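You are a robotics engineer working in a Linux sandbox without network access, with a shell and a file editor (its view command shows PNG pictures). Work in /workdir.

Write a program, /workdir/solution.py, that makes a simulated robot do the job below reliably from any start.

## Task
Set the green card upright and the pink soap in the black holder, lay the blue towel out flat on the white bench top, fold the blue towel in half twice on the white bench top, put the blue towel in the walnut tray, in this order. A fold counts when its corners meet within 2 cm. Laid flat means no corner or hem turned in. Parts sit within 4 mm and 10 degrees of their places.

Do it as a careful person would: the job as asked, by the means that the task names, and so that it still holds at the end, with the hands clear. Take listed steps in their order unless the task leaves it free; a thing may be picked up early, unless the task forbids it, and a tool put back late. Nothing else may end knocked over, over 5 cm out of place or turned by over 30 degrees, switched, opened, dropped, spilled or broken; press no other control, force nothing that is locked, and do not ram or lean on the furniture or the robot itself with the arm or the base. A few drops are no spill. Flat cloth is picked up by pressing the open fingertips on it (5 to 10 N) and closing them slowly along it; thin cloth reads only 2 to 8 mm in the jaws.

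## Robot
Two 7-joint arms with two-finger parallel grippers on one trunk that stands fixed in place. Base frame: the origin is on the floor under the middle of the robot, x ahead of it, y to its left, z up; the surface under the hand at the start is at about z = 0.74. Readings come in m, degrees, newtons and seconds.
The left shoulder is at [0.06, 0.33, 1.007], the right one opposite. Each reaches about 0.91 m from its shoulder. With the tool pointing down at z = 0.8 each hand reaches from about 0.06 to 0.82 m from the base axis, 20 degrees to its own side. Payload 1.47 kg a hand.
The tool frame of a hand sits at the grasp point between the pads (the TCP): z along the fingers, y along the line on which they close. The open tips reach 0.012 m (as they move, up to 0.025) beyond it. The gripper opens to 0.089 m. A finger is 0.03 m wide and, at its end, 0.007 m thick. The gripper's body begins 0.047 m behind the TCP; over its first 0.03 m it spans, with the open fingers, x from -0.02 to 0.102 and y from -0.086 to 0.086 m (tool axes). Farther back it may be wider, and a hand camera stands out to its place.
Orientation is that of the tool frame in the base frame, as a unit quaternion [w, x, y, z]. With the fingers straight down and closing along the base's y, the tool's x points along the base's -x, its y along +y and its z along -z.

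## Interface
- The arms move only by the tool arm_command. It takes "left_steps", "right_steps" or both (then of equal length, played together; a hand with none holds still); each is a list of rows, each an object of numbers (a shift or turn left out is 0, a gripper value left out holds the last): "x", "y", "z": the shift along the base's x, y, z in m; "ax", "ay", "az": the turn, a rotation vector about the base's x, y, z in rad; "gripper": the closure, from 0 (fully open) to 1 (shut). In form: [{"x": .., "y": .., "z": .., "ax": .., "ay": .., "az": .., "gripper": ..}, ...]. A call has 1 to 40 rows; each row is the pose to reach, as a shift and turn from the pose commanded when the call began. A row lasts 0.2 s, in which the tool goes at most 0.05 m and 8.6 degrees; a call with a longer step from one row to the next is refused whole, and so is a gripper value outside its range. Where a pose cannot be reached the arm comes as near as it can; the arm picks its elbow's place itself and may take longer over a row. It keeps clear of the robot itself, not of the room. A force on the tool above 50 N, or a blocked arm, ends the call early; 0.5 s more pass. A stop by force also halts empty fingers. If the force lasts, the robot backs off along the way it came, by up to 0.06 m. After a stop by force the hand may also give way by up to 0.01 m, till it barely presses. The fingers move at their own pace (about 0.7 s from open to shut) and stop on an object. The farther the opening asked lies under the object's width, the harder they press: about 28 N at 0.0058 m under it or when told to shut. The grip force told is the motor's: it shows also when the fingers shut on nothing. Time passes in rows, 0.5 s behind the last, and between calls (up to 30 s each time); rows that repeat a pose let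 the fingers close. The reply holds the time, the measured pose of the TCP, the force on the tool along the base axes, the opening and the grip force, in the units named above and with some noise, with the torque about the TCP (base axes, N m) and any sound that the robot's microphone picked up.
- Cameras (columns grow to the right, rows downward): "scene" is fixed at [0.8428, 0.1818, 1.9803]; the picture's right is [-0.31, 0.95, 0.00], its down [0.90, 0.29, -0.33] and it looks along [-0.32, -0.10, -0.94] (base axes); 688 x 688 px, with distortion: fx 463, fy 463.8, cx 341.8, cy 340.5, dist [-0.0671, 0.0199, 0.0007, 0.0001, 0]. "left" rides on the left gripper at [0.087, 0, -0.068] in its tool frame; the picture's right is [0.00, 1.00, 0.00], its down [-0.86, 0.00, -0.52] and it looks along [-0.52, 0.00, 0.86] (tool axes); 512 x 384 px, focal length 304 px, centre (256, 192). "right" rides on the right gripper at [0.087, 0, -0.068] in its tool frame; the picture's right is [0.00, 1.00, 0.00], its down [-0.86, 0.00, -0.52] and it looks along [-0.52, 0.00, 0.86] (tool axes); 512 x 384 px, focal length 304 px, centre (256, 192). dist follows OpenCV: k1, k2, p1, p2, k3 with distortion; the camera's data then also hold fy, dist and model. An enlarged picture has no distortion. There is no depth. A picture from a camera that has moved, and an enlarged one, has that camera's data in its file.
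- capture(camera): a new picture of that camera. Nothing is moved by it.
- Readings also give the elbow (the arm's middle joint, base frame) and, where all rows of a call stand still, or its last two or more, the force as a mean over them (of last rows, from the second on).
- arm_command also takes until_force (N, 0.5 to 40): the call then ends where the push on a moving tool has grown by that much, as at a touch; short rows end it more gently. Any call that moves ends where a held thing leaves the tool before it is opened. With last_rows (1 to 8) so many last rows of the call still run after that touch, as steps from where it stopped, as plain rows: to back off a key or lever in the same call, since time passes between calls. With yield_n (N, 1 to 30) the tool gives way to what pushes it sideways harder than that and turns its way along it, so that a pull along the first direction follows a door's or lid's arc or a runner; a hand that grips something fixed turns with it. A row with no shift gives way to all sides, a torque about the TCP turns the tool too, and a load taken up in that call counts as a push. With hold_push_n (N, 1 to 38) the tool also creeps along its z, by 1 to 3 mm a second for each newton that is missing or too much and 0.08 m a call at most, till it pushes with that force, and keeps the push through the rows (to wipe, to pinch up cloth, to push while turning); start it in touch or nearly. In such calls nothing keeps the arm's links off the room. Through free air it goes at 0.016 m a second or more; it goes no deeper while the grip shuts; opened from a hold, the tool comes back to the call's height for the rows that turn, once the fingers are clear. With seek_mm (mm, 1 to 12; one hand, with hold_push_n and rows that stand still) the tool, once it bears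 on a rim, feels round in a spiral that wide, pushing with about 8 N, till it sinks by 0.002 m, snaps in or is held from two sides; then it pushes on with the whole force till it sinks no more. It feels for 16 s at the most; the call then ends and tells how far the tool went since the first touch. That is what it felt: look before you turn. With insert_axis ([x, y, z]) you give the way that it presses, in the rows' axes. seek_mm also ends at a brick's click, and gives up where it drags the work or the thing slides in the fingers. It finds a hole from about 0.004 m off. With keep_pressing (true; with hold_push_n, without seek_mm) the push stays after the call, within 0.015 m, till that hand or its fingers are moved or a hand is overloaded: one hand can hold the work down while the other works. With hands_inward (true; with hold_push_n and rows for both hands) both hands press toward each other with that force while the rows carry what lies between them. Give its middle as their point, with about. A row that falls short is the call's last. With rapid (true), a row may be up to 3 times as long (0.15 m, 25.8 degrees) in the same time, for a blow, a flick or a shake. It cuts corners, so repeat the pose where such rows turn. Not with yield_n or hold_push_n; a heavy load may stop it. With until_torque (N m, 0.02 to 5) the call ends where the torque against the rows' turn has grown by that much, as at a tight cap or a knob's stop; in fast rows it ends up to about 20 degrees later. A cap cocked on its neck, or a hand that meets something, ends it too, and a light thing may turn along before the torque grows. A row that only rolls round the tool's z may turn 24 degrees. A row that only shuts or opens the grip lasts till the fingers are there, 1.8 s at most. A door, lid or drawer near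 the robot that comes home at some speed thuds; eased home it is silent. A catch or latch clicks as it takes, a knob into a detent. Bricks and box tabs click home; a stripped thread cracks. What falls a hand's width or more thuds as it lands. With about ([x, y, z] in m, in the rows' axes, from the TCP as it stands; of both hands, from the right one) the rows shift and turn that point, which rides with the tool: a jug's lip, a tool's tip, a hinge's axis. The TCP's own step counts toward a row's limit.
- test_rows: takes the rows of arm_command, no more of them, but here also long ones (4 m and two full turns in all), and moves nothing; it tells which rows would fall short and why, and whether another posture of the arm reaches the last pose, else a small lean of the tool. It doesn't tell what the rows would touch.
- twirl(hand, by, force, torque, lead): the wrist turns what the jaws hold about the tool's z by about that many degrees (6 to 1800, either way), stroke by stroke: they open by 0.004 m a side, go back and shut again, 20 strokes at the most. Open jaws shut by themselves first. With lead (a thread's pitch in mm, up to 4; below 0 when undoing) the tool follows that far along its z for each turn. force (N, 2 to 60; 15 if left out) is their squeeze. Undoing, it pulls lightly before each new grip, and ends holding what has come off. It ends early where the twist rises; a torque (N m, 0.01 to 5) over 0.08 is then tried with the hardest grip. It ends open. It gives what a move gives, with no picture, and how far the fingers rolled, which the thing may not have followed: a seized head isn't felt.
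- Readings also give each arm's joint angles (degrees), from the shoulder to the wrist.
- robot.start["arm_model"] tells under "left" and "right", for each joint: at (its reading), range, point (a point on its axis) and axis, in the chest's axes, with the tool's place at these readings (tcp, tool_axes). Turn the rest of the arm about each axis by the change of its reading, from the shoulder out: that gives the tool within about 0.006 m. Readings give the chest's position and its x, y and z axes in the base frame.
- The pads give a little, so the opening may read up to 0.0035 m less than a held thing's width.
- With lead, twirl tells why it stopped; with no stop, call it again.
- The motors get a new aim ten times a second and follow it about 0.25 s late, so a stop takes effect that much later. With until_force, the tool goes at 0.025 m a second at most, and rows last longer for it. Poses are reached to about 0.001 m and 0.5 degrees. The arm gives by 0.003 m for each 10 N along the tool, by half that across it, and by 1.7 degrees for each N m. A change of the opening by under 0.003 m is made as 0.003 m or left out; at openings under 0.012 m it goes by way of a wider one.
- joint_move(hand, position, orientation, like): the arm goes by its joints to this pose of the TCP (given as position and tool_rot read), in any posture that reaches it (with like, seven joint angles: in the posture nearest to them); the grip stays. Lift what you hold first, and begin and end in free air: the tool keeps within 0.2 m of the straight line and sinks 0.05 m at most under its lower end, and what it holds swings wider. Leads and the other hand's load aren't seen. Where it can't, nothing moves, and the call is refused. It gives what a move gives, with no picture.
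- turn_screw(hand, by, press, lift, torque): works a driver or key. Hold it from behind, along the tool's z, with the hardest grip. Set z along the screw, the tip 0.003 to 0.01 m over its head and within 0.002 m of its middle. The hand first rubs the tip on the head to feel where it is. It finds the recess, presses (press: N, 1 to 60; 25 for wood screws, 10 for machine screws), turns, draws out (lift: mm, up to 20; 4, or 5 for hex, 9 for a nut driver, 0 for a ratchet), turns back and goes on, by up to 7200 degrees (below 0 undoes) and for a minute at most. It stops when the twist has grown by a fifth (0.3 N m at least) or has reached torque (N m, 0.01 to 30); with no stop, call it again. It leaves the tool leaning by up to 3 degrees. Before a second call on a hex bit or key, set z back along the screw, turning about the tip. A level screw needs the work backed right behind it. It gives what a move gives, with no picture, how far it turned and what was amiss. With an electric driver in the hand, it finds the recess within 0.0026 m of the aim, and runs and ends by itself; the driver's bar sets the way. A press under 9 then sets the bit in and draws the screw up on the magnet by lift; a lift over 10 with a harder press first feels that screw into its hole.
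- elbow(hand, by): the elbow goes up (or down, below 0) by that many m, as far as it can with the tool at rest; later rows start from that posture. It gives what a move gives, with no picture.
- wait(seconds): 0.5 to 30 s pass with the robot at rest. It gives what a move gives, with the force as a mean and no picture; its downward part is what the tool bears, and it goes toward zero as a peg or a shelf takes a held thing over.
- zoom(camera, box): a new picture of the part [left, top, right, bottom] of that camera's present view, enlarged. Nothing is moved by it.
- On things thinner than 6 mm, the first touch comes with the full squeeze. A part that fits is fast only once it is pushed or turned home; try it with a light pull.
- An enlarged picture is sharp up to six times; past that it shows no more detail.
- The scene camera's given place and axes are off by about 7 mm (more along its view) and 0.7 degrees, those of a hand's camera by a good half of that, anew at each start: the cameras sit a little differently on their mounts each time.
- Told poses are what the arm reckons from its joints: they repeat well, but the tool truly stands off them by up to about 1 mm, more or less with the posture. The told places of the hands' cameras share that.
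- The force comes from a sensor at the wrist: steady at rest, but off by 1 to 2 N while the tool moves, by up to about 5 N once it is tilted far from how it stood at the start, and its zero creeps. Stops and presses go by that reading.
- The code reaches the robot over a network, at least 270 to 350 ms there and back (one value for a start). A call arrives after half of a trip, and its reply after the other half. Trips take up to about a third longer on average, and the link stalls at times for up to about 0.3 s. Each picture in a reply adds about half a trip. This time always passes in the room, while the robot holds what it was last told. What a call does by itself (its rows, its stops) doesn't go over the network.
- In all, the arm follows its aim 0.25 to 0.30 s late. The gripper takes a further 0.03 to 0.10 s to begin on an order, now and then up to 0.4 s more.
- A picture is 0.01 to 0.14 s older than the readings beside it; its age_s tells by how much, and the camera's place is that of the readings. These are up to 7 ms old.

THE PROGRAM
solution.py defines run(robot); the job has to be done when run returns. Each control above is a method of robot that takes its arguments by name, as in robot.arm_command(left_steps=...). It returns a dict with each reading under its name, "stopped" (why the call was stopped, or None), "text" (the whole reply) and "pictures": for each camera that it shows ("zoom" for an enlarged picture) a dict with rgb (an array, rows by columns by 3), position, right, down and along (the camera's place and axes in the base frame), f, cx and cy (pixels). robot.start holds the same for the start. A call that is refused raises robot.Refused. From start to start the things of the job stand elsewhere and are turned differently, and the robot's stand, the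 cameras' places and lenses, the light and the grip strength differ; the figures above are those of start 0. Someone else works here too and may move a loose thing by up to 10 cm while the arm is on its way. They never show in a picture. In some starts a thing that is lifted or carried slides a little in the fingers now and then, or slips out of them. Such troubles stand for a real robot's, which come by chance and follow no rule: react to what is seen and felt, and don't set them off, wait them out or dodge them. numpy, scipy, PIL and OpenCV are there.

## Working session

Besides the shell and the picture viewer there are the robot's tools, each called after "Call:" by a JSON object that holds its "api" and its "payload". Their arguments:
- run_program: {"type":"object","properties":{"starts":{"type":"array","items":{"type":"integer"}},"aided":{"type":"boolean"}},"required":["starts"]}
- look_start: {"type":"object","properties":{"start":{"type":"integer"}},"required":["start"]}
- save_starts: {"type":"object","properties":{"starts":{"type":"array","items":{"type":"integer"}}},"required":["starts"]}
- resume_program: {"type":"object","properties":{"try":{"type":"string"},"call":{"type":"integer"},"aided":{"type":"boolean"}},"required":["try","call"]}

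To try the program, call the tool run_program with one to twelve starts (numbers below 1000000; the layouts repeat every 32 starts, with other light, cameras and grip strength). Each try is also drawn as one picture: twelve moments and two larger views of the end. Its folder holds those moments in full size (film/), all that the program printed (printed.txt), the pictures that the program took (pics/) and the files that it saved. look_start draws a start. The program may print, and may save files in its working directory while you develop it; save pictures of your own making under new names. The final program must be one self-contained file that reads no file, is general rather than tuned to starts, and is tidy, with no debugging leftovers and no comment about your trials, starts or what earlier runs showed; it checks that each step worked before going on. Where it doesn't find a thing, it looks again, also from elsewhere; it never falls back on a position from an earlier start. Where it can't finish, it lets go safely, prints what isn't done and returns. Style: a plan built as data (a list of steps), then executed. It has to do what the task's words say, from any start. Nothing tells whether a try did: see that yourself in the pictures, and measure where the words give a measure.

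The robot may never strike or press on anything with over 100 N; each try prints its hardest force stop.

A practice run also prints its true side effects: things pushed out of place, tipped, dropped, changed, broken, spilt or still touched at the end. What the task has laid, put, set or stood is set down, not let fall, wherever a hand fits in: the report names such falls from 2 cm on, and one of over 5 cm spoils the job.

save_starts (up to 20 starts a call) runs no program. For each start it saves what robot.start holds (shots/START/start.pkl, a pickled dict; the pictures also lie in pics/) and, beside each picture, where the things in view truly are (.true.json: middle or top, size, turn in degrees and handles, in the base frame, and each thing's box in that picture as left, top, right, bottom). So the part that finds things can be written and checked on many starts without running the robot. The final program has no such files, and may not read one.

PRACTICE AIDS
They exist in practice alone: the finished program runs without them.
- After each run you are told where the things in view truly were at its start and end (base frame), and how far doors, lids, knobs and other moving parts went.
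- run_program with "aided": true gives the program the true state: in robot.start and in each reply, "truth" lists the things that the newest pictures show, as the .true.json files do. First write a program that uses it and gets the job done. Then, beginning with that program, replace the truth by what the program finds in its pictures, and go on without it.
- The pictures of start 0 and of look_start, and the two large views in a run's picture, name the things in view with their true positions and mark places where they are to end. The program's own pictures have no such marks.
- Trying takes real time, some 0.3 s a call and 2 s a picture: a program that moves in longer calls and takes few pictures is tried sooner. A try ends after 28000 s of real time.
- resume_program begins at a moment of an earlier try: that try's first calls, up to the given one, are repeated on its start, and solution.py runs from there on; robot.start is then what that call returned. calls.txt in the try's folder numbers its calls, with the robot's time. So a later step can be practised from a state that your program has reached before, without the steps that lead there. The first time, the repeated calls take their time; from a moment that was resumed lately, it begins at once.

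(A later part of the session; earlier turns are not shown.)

View /workdir/runs/133_start34/film.png

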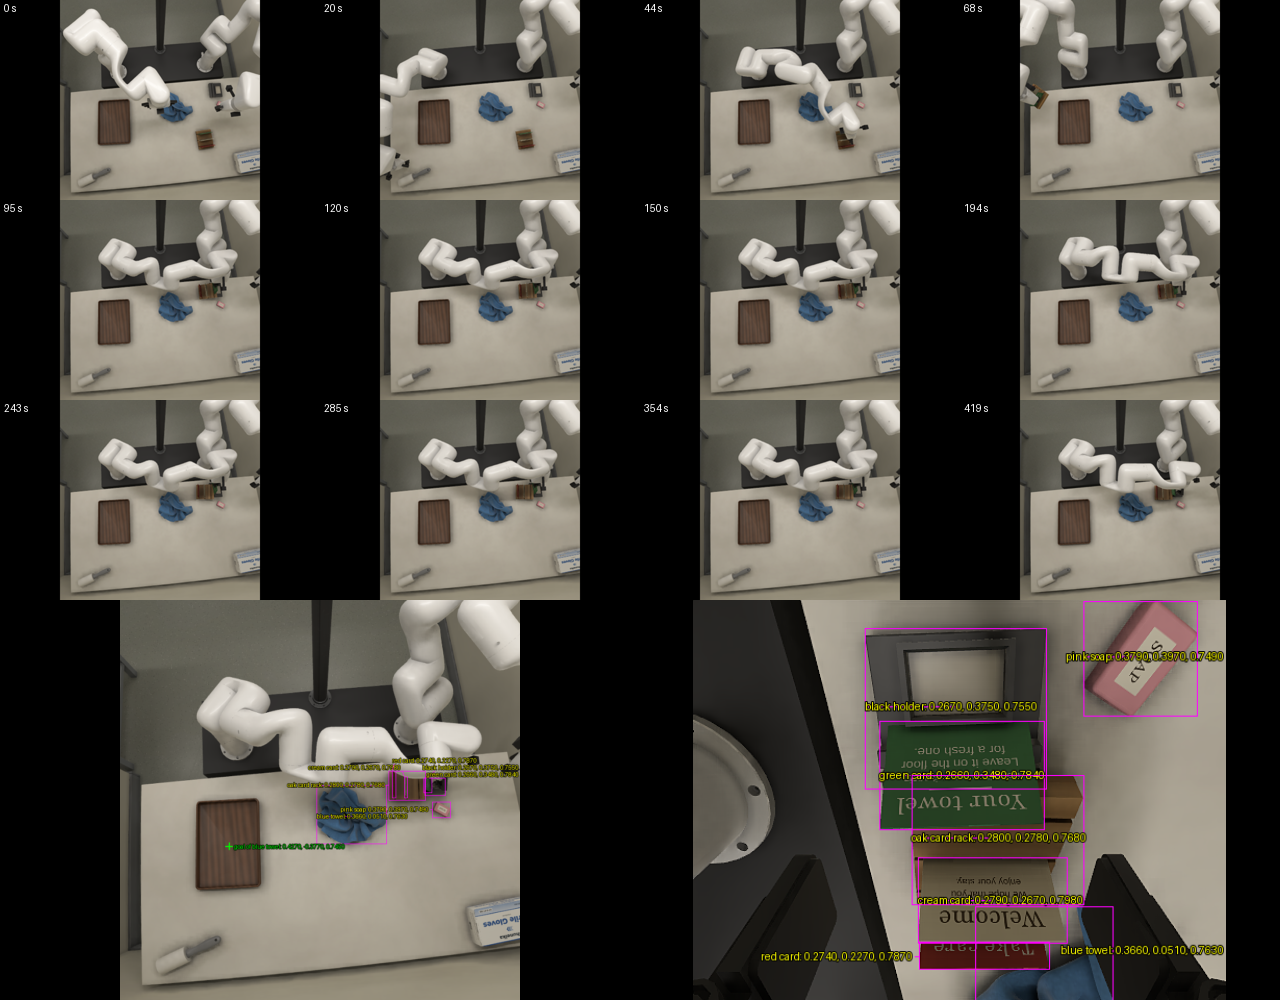

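```bash
cd /workdir; ls; wc -l src/*.py; cat dev.py; cat build.py
```

```text
build.py
chk.py
dev.py
e1.py
e2.py
ed.py
ev.sh
ex.sh
final.py
lay.py
lg.sh
mont.py
pics
runs
sheet.py
shots
solution.py
src
src_v1
src_v2
start0
t1.py
t10.py
t11.py
t12.py
t13.py
t14.py
t15.py
t2.py
t20.py
t21.py
t22.py
t23.py
t24.py
t25.py
t26.py
t27.py
t28.py
t3.py
t30.py
t31.py
t32.py
t33.py
t4.py
t5.py
t6.py
t7.py
t8.py
t9.py
v
variant
   157 src/a_base.py
   238 src/b_rig.py
   205 src/c_view.py
   211 src/d_shape.py
   122 src/e_outline.py
   192 src/f_station.py
   257 src/g_parts.py
   320 src/h_cloth.py
   210 src/i_flat.py
   283 src/j_fold.py
    70 src/k_plan.py
  2265 total
import glob, os, time, json
for _f in sorted(glob.glob('/workdir/src/*.py')):
    exec(compile(open(_f).read(), _f, 'exec'), globals())
np.set_printoptions(precision=4, suppress=True, linewidth=200)
def truth(r, name):
    st = r.state if hasattr(r,'state') else r
    for t in st.get('truth') or []:
        if t['name']==name: return t
def proj(p, X):
    v=np.asarray(X)-p['position']; return np.array([p['cx']+p['f']*(v@p['right'])/(v@p['along']), p['cy']+p['f']*(v@p['down'])/(v@p['along'])])
def szoom(rig, X, half=0.25):
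    p=rig.robot.start['pictures']['scene'] if 'scene' in rig.robot.start['pictures'] else None
    if p is None:
        p=rig.call('capture',camera='scene')['pictures']['scene']; rig.robot.start['pictures']['scene']=p
    u,w=proj(p,X); s=half*p['f']/((np.asarray(X)-p['position'])@p['along'])
    return rig.call('zoom',camera='scene',box=[int(max(u-s,0)),int(max(w-s,0)),int(min(u+s,688)),int(min(w+s,688))])
def log(*a):
    print(*a,file=open('log.txt','a'))
def show(rig, tag):
    s=rig.state
    log(f"[{s['clock']:.1f} rt{time.time()-T0:.0f}] {tag} {(s.get('stopped') or '')[:70]}", *[f"{h[0]}: p={rig.position(h).round(3)} F={rig.force(h)} o={rig.opening(h)}" for h in HANDS])
T0=time.time()

def xpinch(rig, poses, force=6, opening=0.04, n=2):
    rig.move({h:[p.but(z=max(p.position[2]+0.05,0.83),opening=opening),p] for h,p in poses.items()})
    P={h:p.but(z=0.748) for h,p in poses.items()}
    rig.move({h:[p] for h,p in P.items()},speed=0.1)
    P={h:rig.pose(h) for h in poses}
    rig.play({h:[p]*3+[p.but(opening=o) for o in np.linspace(opening,0,n+1)[1:]] for h,p in P.items()},hold_push_n=force); show(rig,'pinched')
def near_heading(rig,h,pos,hd):
    az=rig.chain[h].azimuth(pos); return az+wrap(hd-az,180)
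def park(rig):
    rig.move({'left':[Pose([0.25,0.55,1.0],45,opening=0.04)],'right':[Pose([0.25,-0.55,1.0],-45,opening=0.04)]})
def tc(rig):
    t=truth(rig,'blue towel'); C=np.array(t['own_corners']); log('  corners',C.tolist(),'open',t['lies_open'],'top',t['top_z'],'edges',np.linalg.norm(C-np.roll(C,-1,0),axis=1).round(3)); return C
def variant():
    n=int(open('/workdir/variant').read()); open('/workdir/variant','w').write(str(n+1)); log('variant',n); return n
def look(rig,half=0.3):
    c=truth(rig,'blue towel')['centre']; szoom(rig,c,half); return tc(rig)
def aside(rig,hands=HANDS):
    rig.move({h:[Pose([0.30,0.42*(1 if h=='left' else -1),0.95],rig.pose(h).heading,opening=0.04)] for h in hands})

def autolean(rig,h,p):
    d=np.asarray(p)-rig.chain[h].shoulder; r=np.linalg.norm(d[:2])
    for l in np.radians(np.arange(0,62,2)):
        if math.hypot(r-0.272*math.sin(l)-0.076*math.cos(l), d[2]+0.272*math.cos(l)-0.076*math.sin(l))<0.62: break
    return unit(d[:2])*math.degrees(l)
def xfold(rig,src,dst,opening=0.04,inset=0.014,short=0.047,peak=0.35,zend=0.755,lean0=0):
    P={}; d={}
    for h in src:
        d[h]=unit(dst[h]-src[h]); p=at_height(src[h]+d[h]*inset,0.78)
        hd=near_heading(rig,h,p,angle_of(d[h])+90)
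        P[h]=Pose(p,hd,direction(hd)*(lean0.get(h,0) if lean0 else 0))
    xpinch(rig,P,opening=opening)
    way={}
    for h in src:
        a=P[h].position[:2]; b=dst[h]-d[h]*short; L=np.linalg.norm(b-a)
        pts=[at_height(a+(b-a)*(0.5*(1-np.cos(t))/2+0.5*t/np.pi),0.745+(zend-0.745)*t/np.pi+peak*L*np.sin(t)) for t in np.linspace(0,np.pi,9)[1:]]
        way[h]=[P[h].but(position=q,lean=autolean(rig,h,q)) for q in pts]
    rig.move(way,speed=0.15); show(rig,'over'); look(rig,0.25)
    rig.move({h:[rig.pose(h).but(opening=0.04)]+[rig.pose(h).but(z=0.88,lean=autolean(rig,h,rig.pose(h).but(z=0.88).position))] for h in src},speed=0.2); show(rig,'released')
    aside(rig,list(src))
def epinch(rig,h,edge,d,force,opening,tilt,gap=0.003,z=0.752,sweep=0.0):
    p=at_height(edge+d*(opening/2-gap),z); P=Pose(p,near_heading(rig,h,p,angle_of(d)+90),d*tilt)
    rig.move({h:[P.but(z=0.81,opening=opening),P]})
    rig.play({h:[P]*4+[P.but(opening=opening*(1-s),shift=at_height(d*sweep*s,0)) for s in (0.33,0.67,1)]+[P.but(opening=0,shift=at_height(d*sweep,0))]},hold_push_n=force)
    show(rig,f'pinch F{force} o{opening} t{tilt} g{gap} s{sweep}')
    return P
def fold2(rig,h,src,dst,mode,opening=0.05,F=10,short=0.06,peak=0.45,zend=0.775,endlean=0,inset=None):
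    d=unit(dst-src)
    p=at_height(src+d*(inset if inset is not None else opening/2+0.002 if mode=='A' else 0.018),0.752)
    P=Pose(p,near_heading(rig,h,p,angle_of(d)+(90 if mode=='A' else 0)))
    rig.move({h:[P.but(z=0.83,opening=opening),P]})
    rig.play({h:[P]*4+[P.but(opening=opening*s) for s in (0.5,0)]},hold_push_n=F); show(rig,'pinched')
    a=p[:2]; b=dst-d*short; L=np.linalg.norm(b-a)
    ts=np.linspace(0,np.pi,9)[1:]
    pts=[at_height(a+(b-a)*(0.5*(1-np.cos(t))/2+0.5*t/np.pi),0.748+(zend-0.748)*t/np.pi+peak*L*np.sin(t)) for t in ts]
    rig.move({h:[P.but(position=q,lean=autolean(rig,h,q)-d*endlean*t/np.pi) for q,t in zip(pts,ts)]},speed=0.15); show(rig,'over'); rig.call('capture',camera=h); tc(rig)
    Q=rig.pose(h)
    rig.move({h:[Q.but(opening=0.06),Q.but(z=0.88,lean=autolean(rig,h,Q.but(z=0.88).position))]},speed=0.2)
    aside(rig,[h])

def hzoom(rig,h,X,half):
    A=rig.tool(h).axes; pos=rig.tool(h).origin+A@[0.087,0,-0.068]
    p=dict(position=pos,right=A@[0,1,0],down=A@[-0.857,0,-0.515],along=A@[-0.515,0,0.857],f=304,cx=256,cy=192)
    u,w=proj(p,X); s=half*304/((np.asarray(X)-pos)@p['along'])
    u=np.clip(u,s,512-s); w=np.clip(w,0.75*s,384-0.75*s)
    return rig.call('zoom',camera=h,box=[int(u-s),int(w-0.75*s),int(u+s),int(w+0.75*s)])

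def spread(C):
    return np.linalg.norm(C[:,None,:2]-C[None,:,:2],axis=2).max().round(4)
def press_close(rig,P,F,op):
    Q={h:rig.pose(h) for h in P}
    rig.play({h:[q]*5+[q.but(opening=op*s) for s in (0.75,0.5,0.25,0)] for h,q in Q.items()},hold_push_n=F); show(rig,'pinched')
def arc(a,b,z0,z1,peak,n=8):
    L=np.linalg.norm(b-a); ts=np.linspace(0,np.pi,n+1)[1:]
    return [at_height(a+(b-a)*(0.5*(1-np.cos(t))/2+0.5*t/np.pi),z0+(z1-z0)*t/np.pi+peak*L*np.sin(t)) for t in ts], ts/np.pi
def rot2(a): return np.array([[np.cos(np.radians(a)),-np.sin(np.radians(a))],[np.sin(np.radians(a)),np.cos(np.radians(a))]])
def offs(rig,ref):
    t=truth(rig,'blue towel'); C=np.array(t['own_corners'])[:,:2]; Q=np.array(t['corners'])[:,:2]
    E=Q-np.roll(Q,1,0); a=np.degrees(np.angle(np.sum(np.linalg.norm(E,axis=1)*np.exp(4j*np.arctan2(E[:,1],E[:,0]))))/4); a=ref+wrap(a-ref,90)
    o=(C-C.mean(0))@rot2(a)*1000
    log('  offs',o.round(0).astype(int).tolist(),'ang',round(a),'spread',spread(C),'open',t['lies_open'],'top',t['top_z'],'centre',t['centre']); return o
def apinch(rig,P,d,op,w,F,n=8):
    Q={h:rig.pose(h) for h in P}; D={h:at_height(d[h] if isinstance(d,dict) else d,0) for h in P}
    rig.play({h:[q]*6+[q.but(opening=op-(op-w)*s,shift=D[h]*(op-w)*s/2) for s in np.linspace(0,1,n+1)[1:]]+[q.but(opening=0,shift=D[h]*(op-w)/2)] for h,q in Q.items()},hold_push_n=F); show(rig,'pinched')
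def fit(rig,h,p): return p.but(lean=autolean(rig,h,p.position),opening=p.opening)
def home(rig,hands=HANDS):
    for h in hands:
        s=1 if h=='left' else -1
        P=Pose([0.30,0.52*s,1.0],38*s); q=rig.chain[h].solve(P.tcp,P.axes)
        x,y,z,w=Rotation.from_matrix(P.axes).as_quat()
        try: rig.call('joint_move',hand=h,position=P.tcp.tolist(),orientation=[w,x,y,z],like=np.degrees(q).tolist())
        except rig.robot.Refused as e: log('refused',e)
        log('home',h,rig.state['clock'],rig.joints(h),rig.state['stopped'])

import pickle, traceback
_call=Rig.call
def _counted(self,control,**a):
    r=_call(self,control,**a); self.n=getattr(self,'n',0)+1
    if control=='arm_command' and ('short' in r['text'] or 'not reach' in r['text']): log('   TEXT',self.n,r['text'][:300].replace('\n',' '))
    return r
Rig.call=_counted
SHAPES={s.name:s for s in (HOLDER,CARD,SOAP,TRAY)}
def checkpoint(st,tag='',extra=None):
    n=st.rig.n; log(f'[{st.rig.state["clock"]:.0f} rt{time.time()-T0:.0f}] CK {n} {tag}')
    pickle.dump(dict(n=n,pics=st.pics,mount={h:(f.origin,f.axes) for h,f in st.eyes.mount.items()},cast=st.eyes.cast,offset=st.eyes.offset,low=st.bench.low,
        things={s.name:(f.origin,f.axes) for s,f in st.things.items()},held={h:(s.name,g.origin,g.axes) for h,(s,g) in st.held.items()},clutter=st.clutter,heap=st.heap,extra=extra,clock=st.rig.state['clock'],tcp=st.rig.tool('left').origin),open(f'ck_{n}.pkl','wb'))
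def station(robot):
    if robot.start['clock']<0.01:
        st=_Station(robot); st.pics=robot.start['pictures']; st.extra=None; return st,True
    for f in sorted(glob.glob('/workdir/runs/*/ck_*.pkl'),reverse=True):
        if f.split('/')[3].split('_start')[1].split('_')[0]!=os.getcwd().split('_start')[1].split('_')[0]: continue
        d=pickle.load(open(f,'rb'))
        if (CK in f if CK else -0.6<robot.start['clock']-d['clock']<7 and np.linalg.norm(d['tcp']-robot.start['left_position'])<0.003): break
    else: raise Exception('no checkpoint %s'%robot.start['clock'])
    log('resumed',f)
    robot.start['pictures']=d['pics']; st=_Station(robot); st.gauged=set(HANDS); st.pics=d['pics']; st.rig.n=d['n']
    st.eyes.mount={h:Frame(*v) for h,v in d['mount'].items()}; st.eyes.cast=d['cast']; st.eyes.offset=d['offset']; st.bench.low=d['low']
    st.things={SHAPES[n]:Frame(*v) for n,v in d['things'].items()}; st.held.update({h:(SHAPES[n],Frame(o,a)) for h,(n,o,a) in d['held'].items()})
    st.clutter=d['clutter']; st.heap=d['heap']; st.extra=d['extra']; return st,False
def load(run,n,cam=None):
    f=glob.glob(f'/workdir/runs/{run}/pics/{n:03d}_*.json'); f=[x for x in f if 'true' not in x][0]; p=json.load(open(f)); p['rgb']=cv2.imread(f[:-5]+'.png')[...,::-1]
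    v=View(p); ck=sorted(glob.glob(f'/workdir/runs/{run}/ck_*.pkl')) or sorted(glob.glob(f'/workdir/runs/*_start{run.split("start")[1]}/ck_*.pkl'))
    if ck:
        d=pickle.load(open(ck[-1],'rb')); cam=cam or ('scene' if v.position[2]>1.6 else 'left'); v.cast=d['cast'][cam]
        v.position=v.position+(d['offset'][cam] if cam=='scene' else (v.axes@d['mount'][cam][1].T)@d['offset'][cam])
        v.bench=Bench.__new__(Bench); v.bench.low=d['low']
    return v
def dev_parts(F,hand,part,holder):
    T={t['name']:t for t in F.rig.state.get('truth') or []}; tool=F.rig.tool(hand); g=F.station.held[hand][1]
    if part.shape.name in T and HOLDER.name in T:
        log('   err(tool axes) held',((tool@g).outward(UP*part.shape.size[2]/2)-T[part.shape.name]['centre'])@tool.axes*1000,'holder',(holder.origin+UP*0.015-T[HOLDER.name]['centre'])@tool.axes*1000)
def dev_draw(v,O,C=None,size=400,z=TOP+0.005):
    im=np.ascontiguousarray(O.grid.from_above(v,z)[0][...,::-1]); im=np.clip(im*(200/max(np.percentile(im,90),60)),0,255).astype(np.uint8); im[~O.seen]//=2
    k=size/im.shape[0]; im=cv2.resize(im,None,fx=k,fy=k,interpolation=cv2.INTER_AREA)
    P=lambda p: tuple(np.round(O.grid.index(p)*k).astype(int).tolist())
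    for c in O.corners[:5]:
        if c.doubt>7: continue
        col=(0,200,0) if c.doubt<2 else (0,165,255)
        for e,l in zip(c.edges,c.lengths): cv2.line(im,P(c.tip),P(c.tip+e*min(l,0.08)),col,1,cv2.LINE_AA)
        cv2.putText(im,'%.1f'%c.doubt,tuple(np.add(P(c.tip),-c.inward*16+[-12,4]).astype(int).tolist()),0,0.45,(0,0,255),1,cv2.LINE_AA)
    if C is not None:
        for i,c in enumerate(C): cv2.putText(im,str(i),tuple(np.add(P(c),(-4,4)).tolist()),0,0.4,(0,255,255),1,cv2.LINE_AA)
    return im
def dev_truth(c):
    t=truth(c.rig,'blue towel'); return (np.array(t['own_corners']),t['lies_open']) if t and 'own_corners' in t else (None,None)
def dev_outline(c,view,O):
    C,op=dev_truth(c); n=c.rig.n
    cv2.imwrite(f'o_{n:03d}.png',dev_draw(view,O,C))
    log(f'[{c.rig.state["clock"]:.0f} rt{time.time()-T0:.0f}] look {n} area {O.area/LENGTH/WIDTH:.2f} open {op}',*['| %.1f %s'%(k.doubt,'' if C is None else '#%d d%.0f'%(np.linalg.norm(C[:,:2]-k.tip,axis=1).argmin(),1000*np.linalg.norm(C[:,:2]-k.tip,axis=1).min())) for k in O.corners[:4] if k.doubt<6])
def dev_corner(c,hand,view,O,corner,near):
    C,op=dev_truth(c); n=c.rig.n
    cv2.imwrite(f'c_{n:03d}.png',dev_draw(view,O,C,250))
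    if not near: return log('  close',n,hand,'none')
    k=near[0]; log('  close',n,hand,'doubt %.1f moved'%k.doubt,((k.tip-corner.tip)*1000).round(),'' if C is None else '#%d d%.1f'%(np.linalg.norm(C[:,:2]-k.tip,axis=1).argmin(),1000*np.linalg.norm(C[:,:2]-k.tip,axis=1).min()))
def dev_fold(F,tag):
    if tag=='down': F.rig.call('capture',camera=max(F.cloth.holding,key=lambda h:F.rig.position(h)[0]))
    t=truth(F.rig,'blue towel')
    if not t or 'own_corners' not in t: return
    C=np.array(t['own_corners']); R=rot2(F.cloth.yaw); Z=((C[:,2]-TOP)*1000).round().astype(int).tolist(); C=C[:,:2]
    if spread(C)>0.15:
        out=[]
        for a,b in((0,3),(1,2)):
            lo,hi=(a,b) if Z[a]<Z[b] else (b,a); out.append((((C[lo]@R)[1]),((C[hi]-C[lo])@R*1000).round().astype(int).tolist()))
        log(f'[{F.rig.state["clock"]:.0f} rt{time.time()-T0:.0f}]',tag,'top-base L,R',[o[1] for o in sorted(out,reverse=True)],'z',Z,'open',t['lies_open'])
    else:
        o=np.array(getattr(F,'order',np.argsort(Z))); log(f'[{F.rig.state["clock"]:.0f} rt{time.time()-T0:.0f}]',tag,'layers',((C[o]-C[o[0]])@R*1000).round().astype(int).tolist(),'z',np.array(Z)[o].tolist(),'#',o.tolist(),'SPREAD %.1f'%(spread(C)*1000),'open',t['lies_open'],'top',t['top_z'])
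def dev_sheet(F,z,tag):
    K=F.sheet(z); T=np.array([k.tip for k in K]); log('  sides',(np.linalg.norm(T-np.roll(T,-1,0),axis=1)*1000).round(),'yaw %.0f'%F.yaw,T.mean(0).round(3)); dev_fold(F,tag)
X=dict(sweep=0.021,op=0.05,F=8,inset=0.017,tilt=14,end=0,short=0.063,z=0.06,comb=None,nearer=0.005,ahead=0.02,peak=0.35,speed=0.16,first=[np.linspace(0.1, 0.7, 6)],legs=((0.8,0.9,1.0),(1.0,)),top=0.08,tgap=0.008,tF=10,ttilt=14,zc=0.09,lc=14,th=0.015,more=0,path=[(0.15,0.09,14),(0.07,0.09,14),(0,0.03,14)])
def vary(V):
    v=V[variant()%len(V)]; X.update(v); log(v)
def dev_side(F,hand='right'):
    rig=F.rig; t=truth(rig,'blue towel'); C=np.array(t['own_corners']).mean(0); way=direction(F.cloth.yaw)
    rig.travel({hand:Pose(at_height(C[:2]-across(way)*0.05+way*0.0,TOP+0.07),F.cloth.yaw,opening=0.089)})
    rig.call('capture',camera=hand); rig.rise([hand],TOP+0.14)

_Station=Station
def Station(robot): return station(robot)[0]
BEGIN=None; CK=None
def dev_begin(st,c):
    e=st.extra
    if isinstance(e,dict): c.centre,c.yaw=e['centre'],e['yaw']
    return BEGIN if BEGIN is not None else e['index'] if isinstance(e,dict) else 0
STOP_AT=None; MAXT=1500; MAXBACK=1; _seen=[]
def dev_step(st,c,index,step):
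    checkpoint(st,'STEP %d %s'%(index,step.words[:34]),dict(index=index,centre=c.centre,yaw=c.yaw))
    _seen.append(index); back=sum(b<a for a,b in zip(_seen,_seen[1:]))
    if index==STOP_AT or back>MAXBACK or st.rig.state['clock']-st.rig.robot.start['clock']>MAXT: log('STOPPED'); raise Stop()
_run=run
def run(robot):
    try: _run(robot)
    except Stop: pass
def dev_dump(F,tag,view,**k):
    d={a:getattr(view,a) for a in ('rgb','position','axes','focal','centre','dist','size','clear','cast')}
    pickle.dump(dict(view=d,truth=truth(F.rig,'blue towel'),yaw=F.cloth.yaw,**k),open(f'd_{F.rig.n:03d}_{tag}.pkl','wb'))
def dev_after(F,bases):
    if not truth(F.rig,'blue towel'): return
    for h,b in bases.items():
        if h==max(HANDS,key=lambda h:F.rig.position(h)[0]): dev_dump(F,h,F.eyes.look(h,F.station.level_points(b.tip-0.07,b.tip+0.07,2)),base=b.tip,edges=b.edges)
def dev_measure(F,tips):
    t=truth(F.rig,'blue towel')
    if not t: return
    if t['lies_open']>0.7: return log('  TRUE open',t['lies_open'],'top',t['top_z'])
    dev_fold(F,'TRUE')
def dev_end(st,c,left):
    log(f'[{st.rig.state["clock"]:.0f} rt{time.time()-T0:.0f}] END',[s.words for s in left])
def lay(rig,tag,order=None):
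    t=truth(rig,'blue towel'); C=np.array(t['own_corners']); o=np.array(order if order is not None else np.argsort(C[:,2]))
    log(f'[{rig.state["clock"]:.0f} rt{time.time()-T0:.0f}]',tag,'base',(C[o[0],:2]*1000).round(1).tolist(),'rel',((C[o]-C[o[0]])[1:,:2]*1000).round().astype(int).tolist(),'z',((C[o,2]-TOP)*1000).round().astype(int).tolist(),'SPREAD %.1f'%(spread(C)*1000),'top',t['top_z'])
    return C[o]
class Stop(BaseException): pass
def dev_over(F,bases):
    rig=F.rig
    if not truth(rig,'blue towel'): return
    rig.call('capture',camera=max(HANDS,key=lambda h:rig.position(h)[0]))
    C=np.array(truth(rig,'blue towel')['own_corners']); R=rot2(F.cloth.yaw); o=np.argsort(C[:,2]); far=max(HANDS,key=lambda h:rig.position(h)[0])
    if spread(C)<0.15:
        log('  OVER rel',((C[o]-C[o[0]])[1:,:2]@R*1000).round().astype(int).tolist(),'z',((C[o,2]-TOP)*1000).round().astype(int).tolist(),'hands',[((rig.position(h)-C[o[0]])[:2]@R*1000).round().astype(int).tolist() for h in (far,other(far))],'seen',((bases[far].tip-C[o[0],:2])@R*1000).round().tolist(),'base',(C[o[0],:2]*1000).round().tolist(),[rig.opening(h) for h in (far,other(far))])
def fold2_only(robot):
    st,_=station(robot); c=Cloth(st); dev_begin(st,c); F=Folder(c); F.second_fold(); lay(st.rig,'LANDED'); return F
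def dev_film(F):
    if X.get('film'): F.rig.call('capture',camera=max(HANDS,key=lambda h:F.rig.position(h)[0]))
def dev_release(F,starts):
    rig=F.rig
    if not X.get('rel'): return
    P={h:rig.pose(h) for h in HANDS}; way=at_height(unit(sum(P[h].position-starts[h].position for h in HANDS)[:2]),0)
    rig.play({h:[p.but(way*f+UP*u,opening=o) for f,u,o in X['rel']] for h,p in P.items()}); F.cloth.holding.clear(); rig.rise(HANDS,TOP+0.14)
def quick2(robot):
    st,_=station(robot); c=Cloth(st); dev_begin(st,c); F=Folder(c); F.second_fold(); lay(st.rig,'LANDED'); return F
def nudge(rig,h,C,d,F,op,tilt,inx=0.025,gap=0.004,n=4):
    # left finger's inner face `gap` beyond the top layer's edge
    P=Pose(at_height(C[3,:2]+(-inx,gap-op/2),TOP+0.026),0,(0,-tilt),opening=op)
    rig.travel({h:P},TOP+0.06)
    rig.play({h:[P]*3+[P.but((0,d*s/2,0),opening=op-d*s) for s in np.linspace(0,1,n+1)[1:]]+[P.but((0,d/2,0))]},hold_push_n=F); show(rig,'nudged')
    rig.call('capture',camera=h); lay(rig,'held',[3,0,1,2])
    rig.rise([h],TOP+0.09,0.08); rig.call('capture',camera=h); return lay(rig,f'F{F} d{d} op{op} tilt{tilt}',[3,0,1,2])
def worm(rig,h,C,d,F,op,inx=0.025,inset=0.012,n=5):
    P=Pose(at_height(C[3,:2]+(-inx,-inset-op/2),TOP+0.018),0,opening=op)
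    rig.travel({h:P},TOP+0.06); S=np.linspace(0,1,n+1)[1:]
    rig.play({h:[P]*4+[P.but((0,d*s/2,0),opening=op-d*s) for s in S]+[P.but((0,d/2+d*s/2,0),opening=op-d+d*s) for s in S]+[P.but((0,d,0))]},hold_push_n=F); show(rig,'wormed')
    rig.call('capture',camera=h); lay(rig,'held',[3,0,1,2])
    rig.rise([h],TOP+0.09,0.08); rig.call('capture',camera=h); return lay(rig,f'worm F{F} d{d} op{op}',[3,0,1,2])
def tug(rig,h,C,d,F,op,inx=0.022,inset=0.01,z=0.04,n=4):
    P=Pose(at_height(C[3,:2]+(-inx,-inset-op/2),TOP+0.018),0,opening=op)
    rig.travel({h:P},TOP+0.06); S=np.linspace(0,1,n+1)[1:]
    rig.play({h:[P]*4+[P.but(opening=op-op*s) for s in S]},hold_push_n=F); show(rig,'pinched')
    rig.go({h:[P.but(z=TOP+z),P.but((0,d,0),z=TOP+z),P.but((0,d,0),z=TOP+0.028)]},0.05)
    rig.call('capture',camera=h); lay(rig,'held',[3,0,1,2])
    Q=rig.pose(h); rig.play({h:[Q.but((0,op*s/2,0),opening=0.008+op*s) for s in S]})
    rig.rise([h],TOP+0.09,0.08); rig.call('capture',camera=h); return lay(rig,f'tug F{F} d{d} op{op}',[3,0,1,2])
def dev_layers(c,camera,view,corner,z,top,outer):
    t=truth(c.rig,'blue towel'); R=rot2(c.yaw); P=np.vstack([top,outer]); est=((outer-top)@R*1000).round().astype(int).tolist()
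    d={a:getattr(view,a) for a in ('rgb','position','axes','focal','centre','dist','size','clear','cast')}
    pickle.dump(dict(view=d,truth=t,yaw=c.yaw,base=corner.tip,inward=corner.inward,z=z),open(f'l_{c.rig.n:03d}_{camera}.pkl','wb'))
    if not t or 'own_corners' not in t: return log('  layers',c.rig.n,camera,'est',est,'%.1f'%(spread(P)*1000))
    C=np.array(t['own_corners']); C=C[np.linalg.norm(C[:,:2]-corner.tip,axis=1)<0.1]; C=C[np.argsort(C[:,2])]
    if len(C): log('  layers',c.rig.n,camera,'est',est,'%.1f'%(spread(P)*1000),'| true',((C[1:,:2]-C[0,:2])@R*1000).round().astype(int).tolist(),'SPREAD %.1f'%(spread(C)*1000),'top err',((top-C[-1,:2])@R*1000).round().astype(int).tolist())
def held_id(c,hand):
    C,_=dev_truth(c); return int(np.linalg.norm(C-c.rig.position(hand),axis=1).argmin())
def dev_trail(c,O,tag):
    C,op=dev_truth(c)
    if C is None: return
    h,=c.holding; a=held_id(c,h); p=c.rig.position(h)[:2]; out=[]
    for name,i in (('D',a^1),('B',3-a),('C',a^2)):
        near=[k for k in O.corners if np.linalg.norm(k.tip-C[i,:2])<0.018]
        out.append('%s r%.2f z%2.0f in%3.0f %s'%(name,np.linalg.norm(C[i,:2]-p),(C[i,2]-TOP)*1000,1000*np.linalg.norm(O.border-C[i,:2],axis=1).min(),'dbt%4.1f'%near[0].doubt if near else '  -    '))
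    log('  TRAIL',c.rig.n,tag,h[0],'#%d'%a,'open %.2f'%op,'q3 %.0f'%c.rig.joints(h)[2],' | '.join(out))
def dev_held(c):
    if not truth(c.rig,'blue towel') and not getattr(c.rig,'aided',False): return
    c.rig.call('capture',camera='scene'); C,_=dev_truth(c)
    if C is None: return
    log('  HELD',*['%s #%d d%.0f o%.1f'%(h[0],held_id(c,h),1000*np.linalg.norm(C-c.rig.position(h),axis=1).min(),1000*c.rig.opening(h)) for h in c.holding])
def flat_only(robot):
    st=_Station(robot); st.pics=robot.start['pictures']; st.rig.aided=True; st.prepare(); c=Cloth(st); S=Spreader(c)
    try: execute2([Step("flat",S.spread,S.lies_flat,12)],st,c)
    except Stop: pass
def execute2(steps,st,c):
    left=execute(steps,st,c); dev_end(st,c,left)
def dev_held(c):
    if not AIDED: return
    c.rig.call('capture',camera='scene'); C,_=dev_truth(c)
    if C is None: return
    log('  HELD',*['%s #%d d%.0f o%.1f'%(h[0],held_id(c,h),1000*np.linalg.norm(C-c.rig.position(h),axis=1).min(),1000*c.rig.opening(h)) for h in c.holding])
def run(robot):
    global AIDED
    AIDED='truth' in robot.start
    try: _run(robot)
    except Stop: pass
Rig.n=0
def shape4(F):
    o,K=F.cloth.sheet(TOP+0.018); T=np.array([k.tip for k in K]); log('  sides',(np.linalg.norm(T-np.roll(T,-1,0),axis=1)*1000).round(),'filled %.3f'%(o.area/cv2.contourArea(T.astype(np.float32)))); dev_fold(F,'TRUE'); F.rig.call('zoom',camera='scene',box=F.eyes.box('scene',F.station.level_points(T.mean(0)-0.15,T.mean(0)+0.15,2))) if hasattr(F.eyes,'box') else None
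def one_hand(robot,hand,d,spring=0.058,z=0.06,twist=0,shift=0.0):
    st,_=station(robot); c=Cloth(st); dev_begin(st,c); F=Folder(c); rig=st.rig
    nl,nr,fr,fl=c.sheet(TOP+0.01)[1]; way=across(direction(c.yaw)); hem=unit(nr.tip-fr.tip); inward=across(-hem)
    mk=lambda k: Pinch(k.tip+d*hem+0.017*inward,hem,tilt=14*inward,height=0.017,sweep=0.021*inward)
    facing=c.approach(hand,mk(fr))[1]; c.hover({hand:mk(fr)},{hand:facing})
    k=c.close_look(hand,fr,TOP+0.008) or fr
    c.pinch({hand:mk(k)},{hand:facing}); S={hand:rig.pose(hand)}
    base=fl.moved(k.tip-fr.tip+way*0.005); h2=unit(nl.tip-fl.tip)
    aim=lambda b:{hand:at_height(b.tip+(d-0.002+shift)*h2+spring*across(h2),TOP+z)}
    rig.go(F.arch(S,aim(base),np.linspace(0.1,0.7,6),14*way),0.12)
    base=c.close_look(hand,base,TOP+0.01,0.05) or base
    rig.go(F.arch(S,aim(base),(0.8,0.9,1.0),14*way),0.08); dev_fold(F,'over'); szoom(rig,at_height(base.tip,TOP),0.2)
    c.let_go([hand]); c.centre=c.centre+way*WIDTH/4; shape4(F); return F
def held_towel(robot):
    st,_=station(robot); c=Cloth(st); S=Spreader(c); rig=st.rig; S.choose_site()
    yaw=c.edge.__func__.__get__(c)() if False else None
    c.holding.update(left=0,right=0); yaw=c.edge()[1]
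    for h in HANDS: c.holding[h]=0 if abs(wrap(rig.pose(h).heading-yaw+90*SIDE[h]))<90 else 180
    log('holding',c.holding,c.edge()); return st,c,S
def both(rig):
    for h in HANDS: rig.call('capture',camera=h)
def landed(robot):
    st,_=station(robot); c=Cloth(st); dev_begin(st,c); c.centre=np.array(truth(st.rig,'blue towel')['centre'][:2]) if truth(st.rig,'blue towel') else None; F=Folder(c)
    return st,c,F
def state2(F,tag):
    rig=F.rig; rig.call('capture',camera='scene'); t=truth(rig,'blue towel'); C=np.array(t['own_corners']); R=rot2(F.cloth.yaw)
    if not hasattr(F,'order'): F.order=np.argsort(C[:,2])
    o=F.order; log(f'[{rig.state["clock"]:.0f}]',tag,((C[o[1:],:2]-C[o[0],:2])@R*1000).round().astype(int).tolist(),'base',(C[o[0],:2]@R*1000).round().astype(int).tolist(),'z',((C[o,2]-TOP)*1000).round().astype(int).tolist(),'SPREAD %.1f'%(spread(C)*1000),'top',t['top_z'])
def iron(F,hand,corner,z,x0,x1,inx,op=0.0,speed=0.06,lean=0):
    rig=F.rig; along=direction(F.cloth.yaw); way=across(along); p=lambda x:corner.tip-inx*along-x*way
    pin=Pinch(p(x0),-along,op,height=z,tilt=lean*way); fac=F.cloth.approach(hand,pin)[1]; a=F.cloth.pose_for(hand,pin,fac); b=F.cloth.pose_for(hand,Pinch(p(x1),-along,op,height=z,tilt=lean*way),fac)
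    rig.travel({hand:a},TOP+0.08); rig.go({hand:[b]},speed); rig.rise([hand],TOP+0.09)
def midfold(F,hands):
    c=F.cloth; rig=F.rig; nl,nr,fr,fl=[k.tip for k in c.sheet(TOP+0.01)[1]]
    t=truth(rig,'blue towel'); C=np.array(t['own_corners'])[:,:2]; err=C.mean(0)-(fl+fr)/2; way=unit(fl-fr); along=-across(way); err=way*(err@way)
    far=(fl+fr)/2+err; near=(nl+nr)/2+err; near=far+along*((near-far)@along); log('err',err*1000,'near off',((nl+nr)/2+err-near)@way*1000)
    Z=np.array(t['own_corners'])[:,2]; y=C@way; R_=np.argsort(y)[:2]; L_=np.argsort(y)[2:]; R_=R_[np.argsort(-Z[R_])]; L_=L_[np.argsort(Z[L_])]; F.order=np.r_[R_,L_]
    if len(hands)==2: pins={hands[0]:Pinch(near+X['dn']*along+X['off']*way,along,X['op'],X['F'],tilt=X['nl']*along,height=0.014),hands[1]:Pinch(far-X['df']*along+X['off']*way,-along,X['op'],X['F'],height=0.014)}
    else: pins={hands[0]:Pinch(near+X['dn']*along+X['off']*way,-along,X['op'],X['F'],height=0.014)}
    fac={h:c.approach(h,p)[1] for h,p in pins.items()}; c.hover(pins,fac); c.pinch(pins,fac)
    S={h:rig.pose(h) for h in pins}
    P=lambda st:{h:[rig.leaning(h,S[h].but(at_height(way*y,0),z=TOP+z,lean=pins[h].tilt+l*way),along) for y,z,l in st] for h in S}
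    rig.go(P(X['up']),0.1); show(rig,'up'); state2(F,'hang')
    rig.go(P(X['lay']),0.08); state2(F,'down'); rig.call('capture',camera=hands[-1])
    c.let_go(list(S),0.06,-X['rs']*at_height(way,0)); state2(F,'LANDED')
def settle(F,stops,back):
    hand,towel=F.take_crease(); path=partial(F.carrying,hand,F.cloth.holding[hand]); bed=towel@Frame.level((0,-back,0),0)
    F.rig.go({hand:path(towel,stops[0])},0.12); state2(F,'  lifted'); F.rig.go({hand:path(bed,stops[1])},0.08); state2(F,'  down'); F.spread_crease(hand,bed); state2(F,'settled')
def dev_state(F,tag):
    t=truth(F.rig,'blue towel')
    if not t or 'own_corners' not in t: return log('  ',tag)
    dev_fold(F,tag)
import glob,re
s=''.join(open(f).read() for f in sorted(glob.glob('/workdir/src/*.py')))
s=''.join(l for l in s.splitlines(True) if not l.rstrip().endswith('# DEV'))
open('/workdir/final.py','w').write(s); compile(s,'final','exec'); print(len(s.splitlines()),'lines')
```

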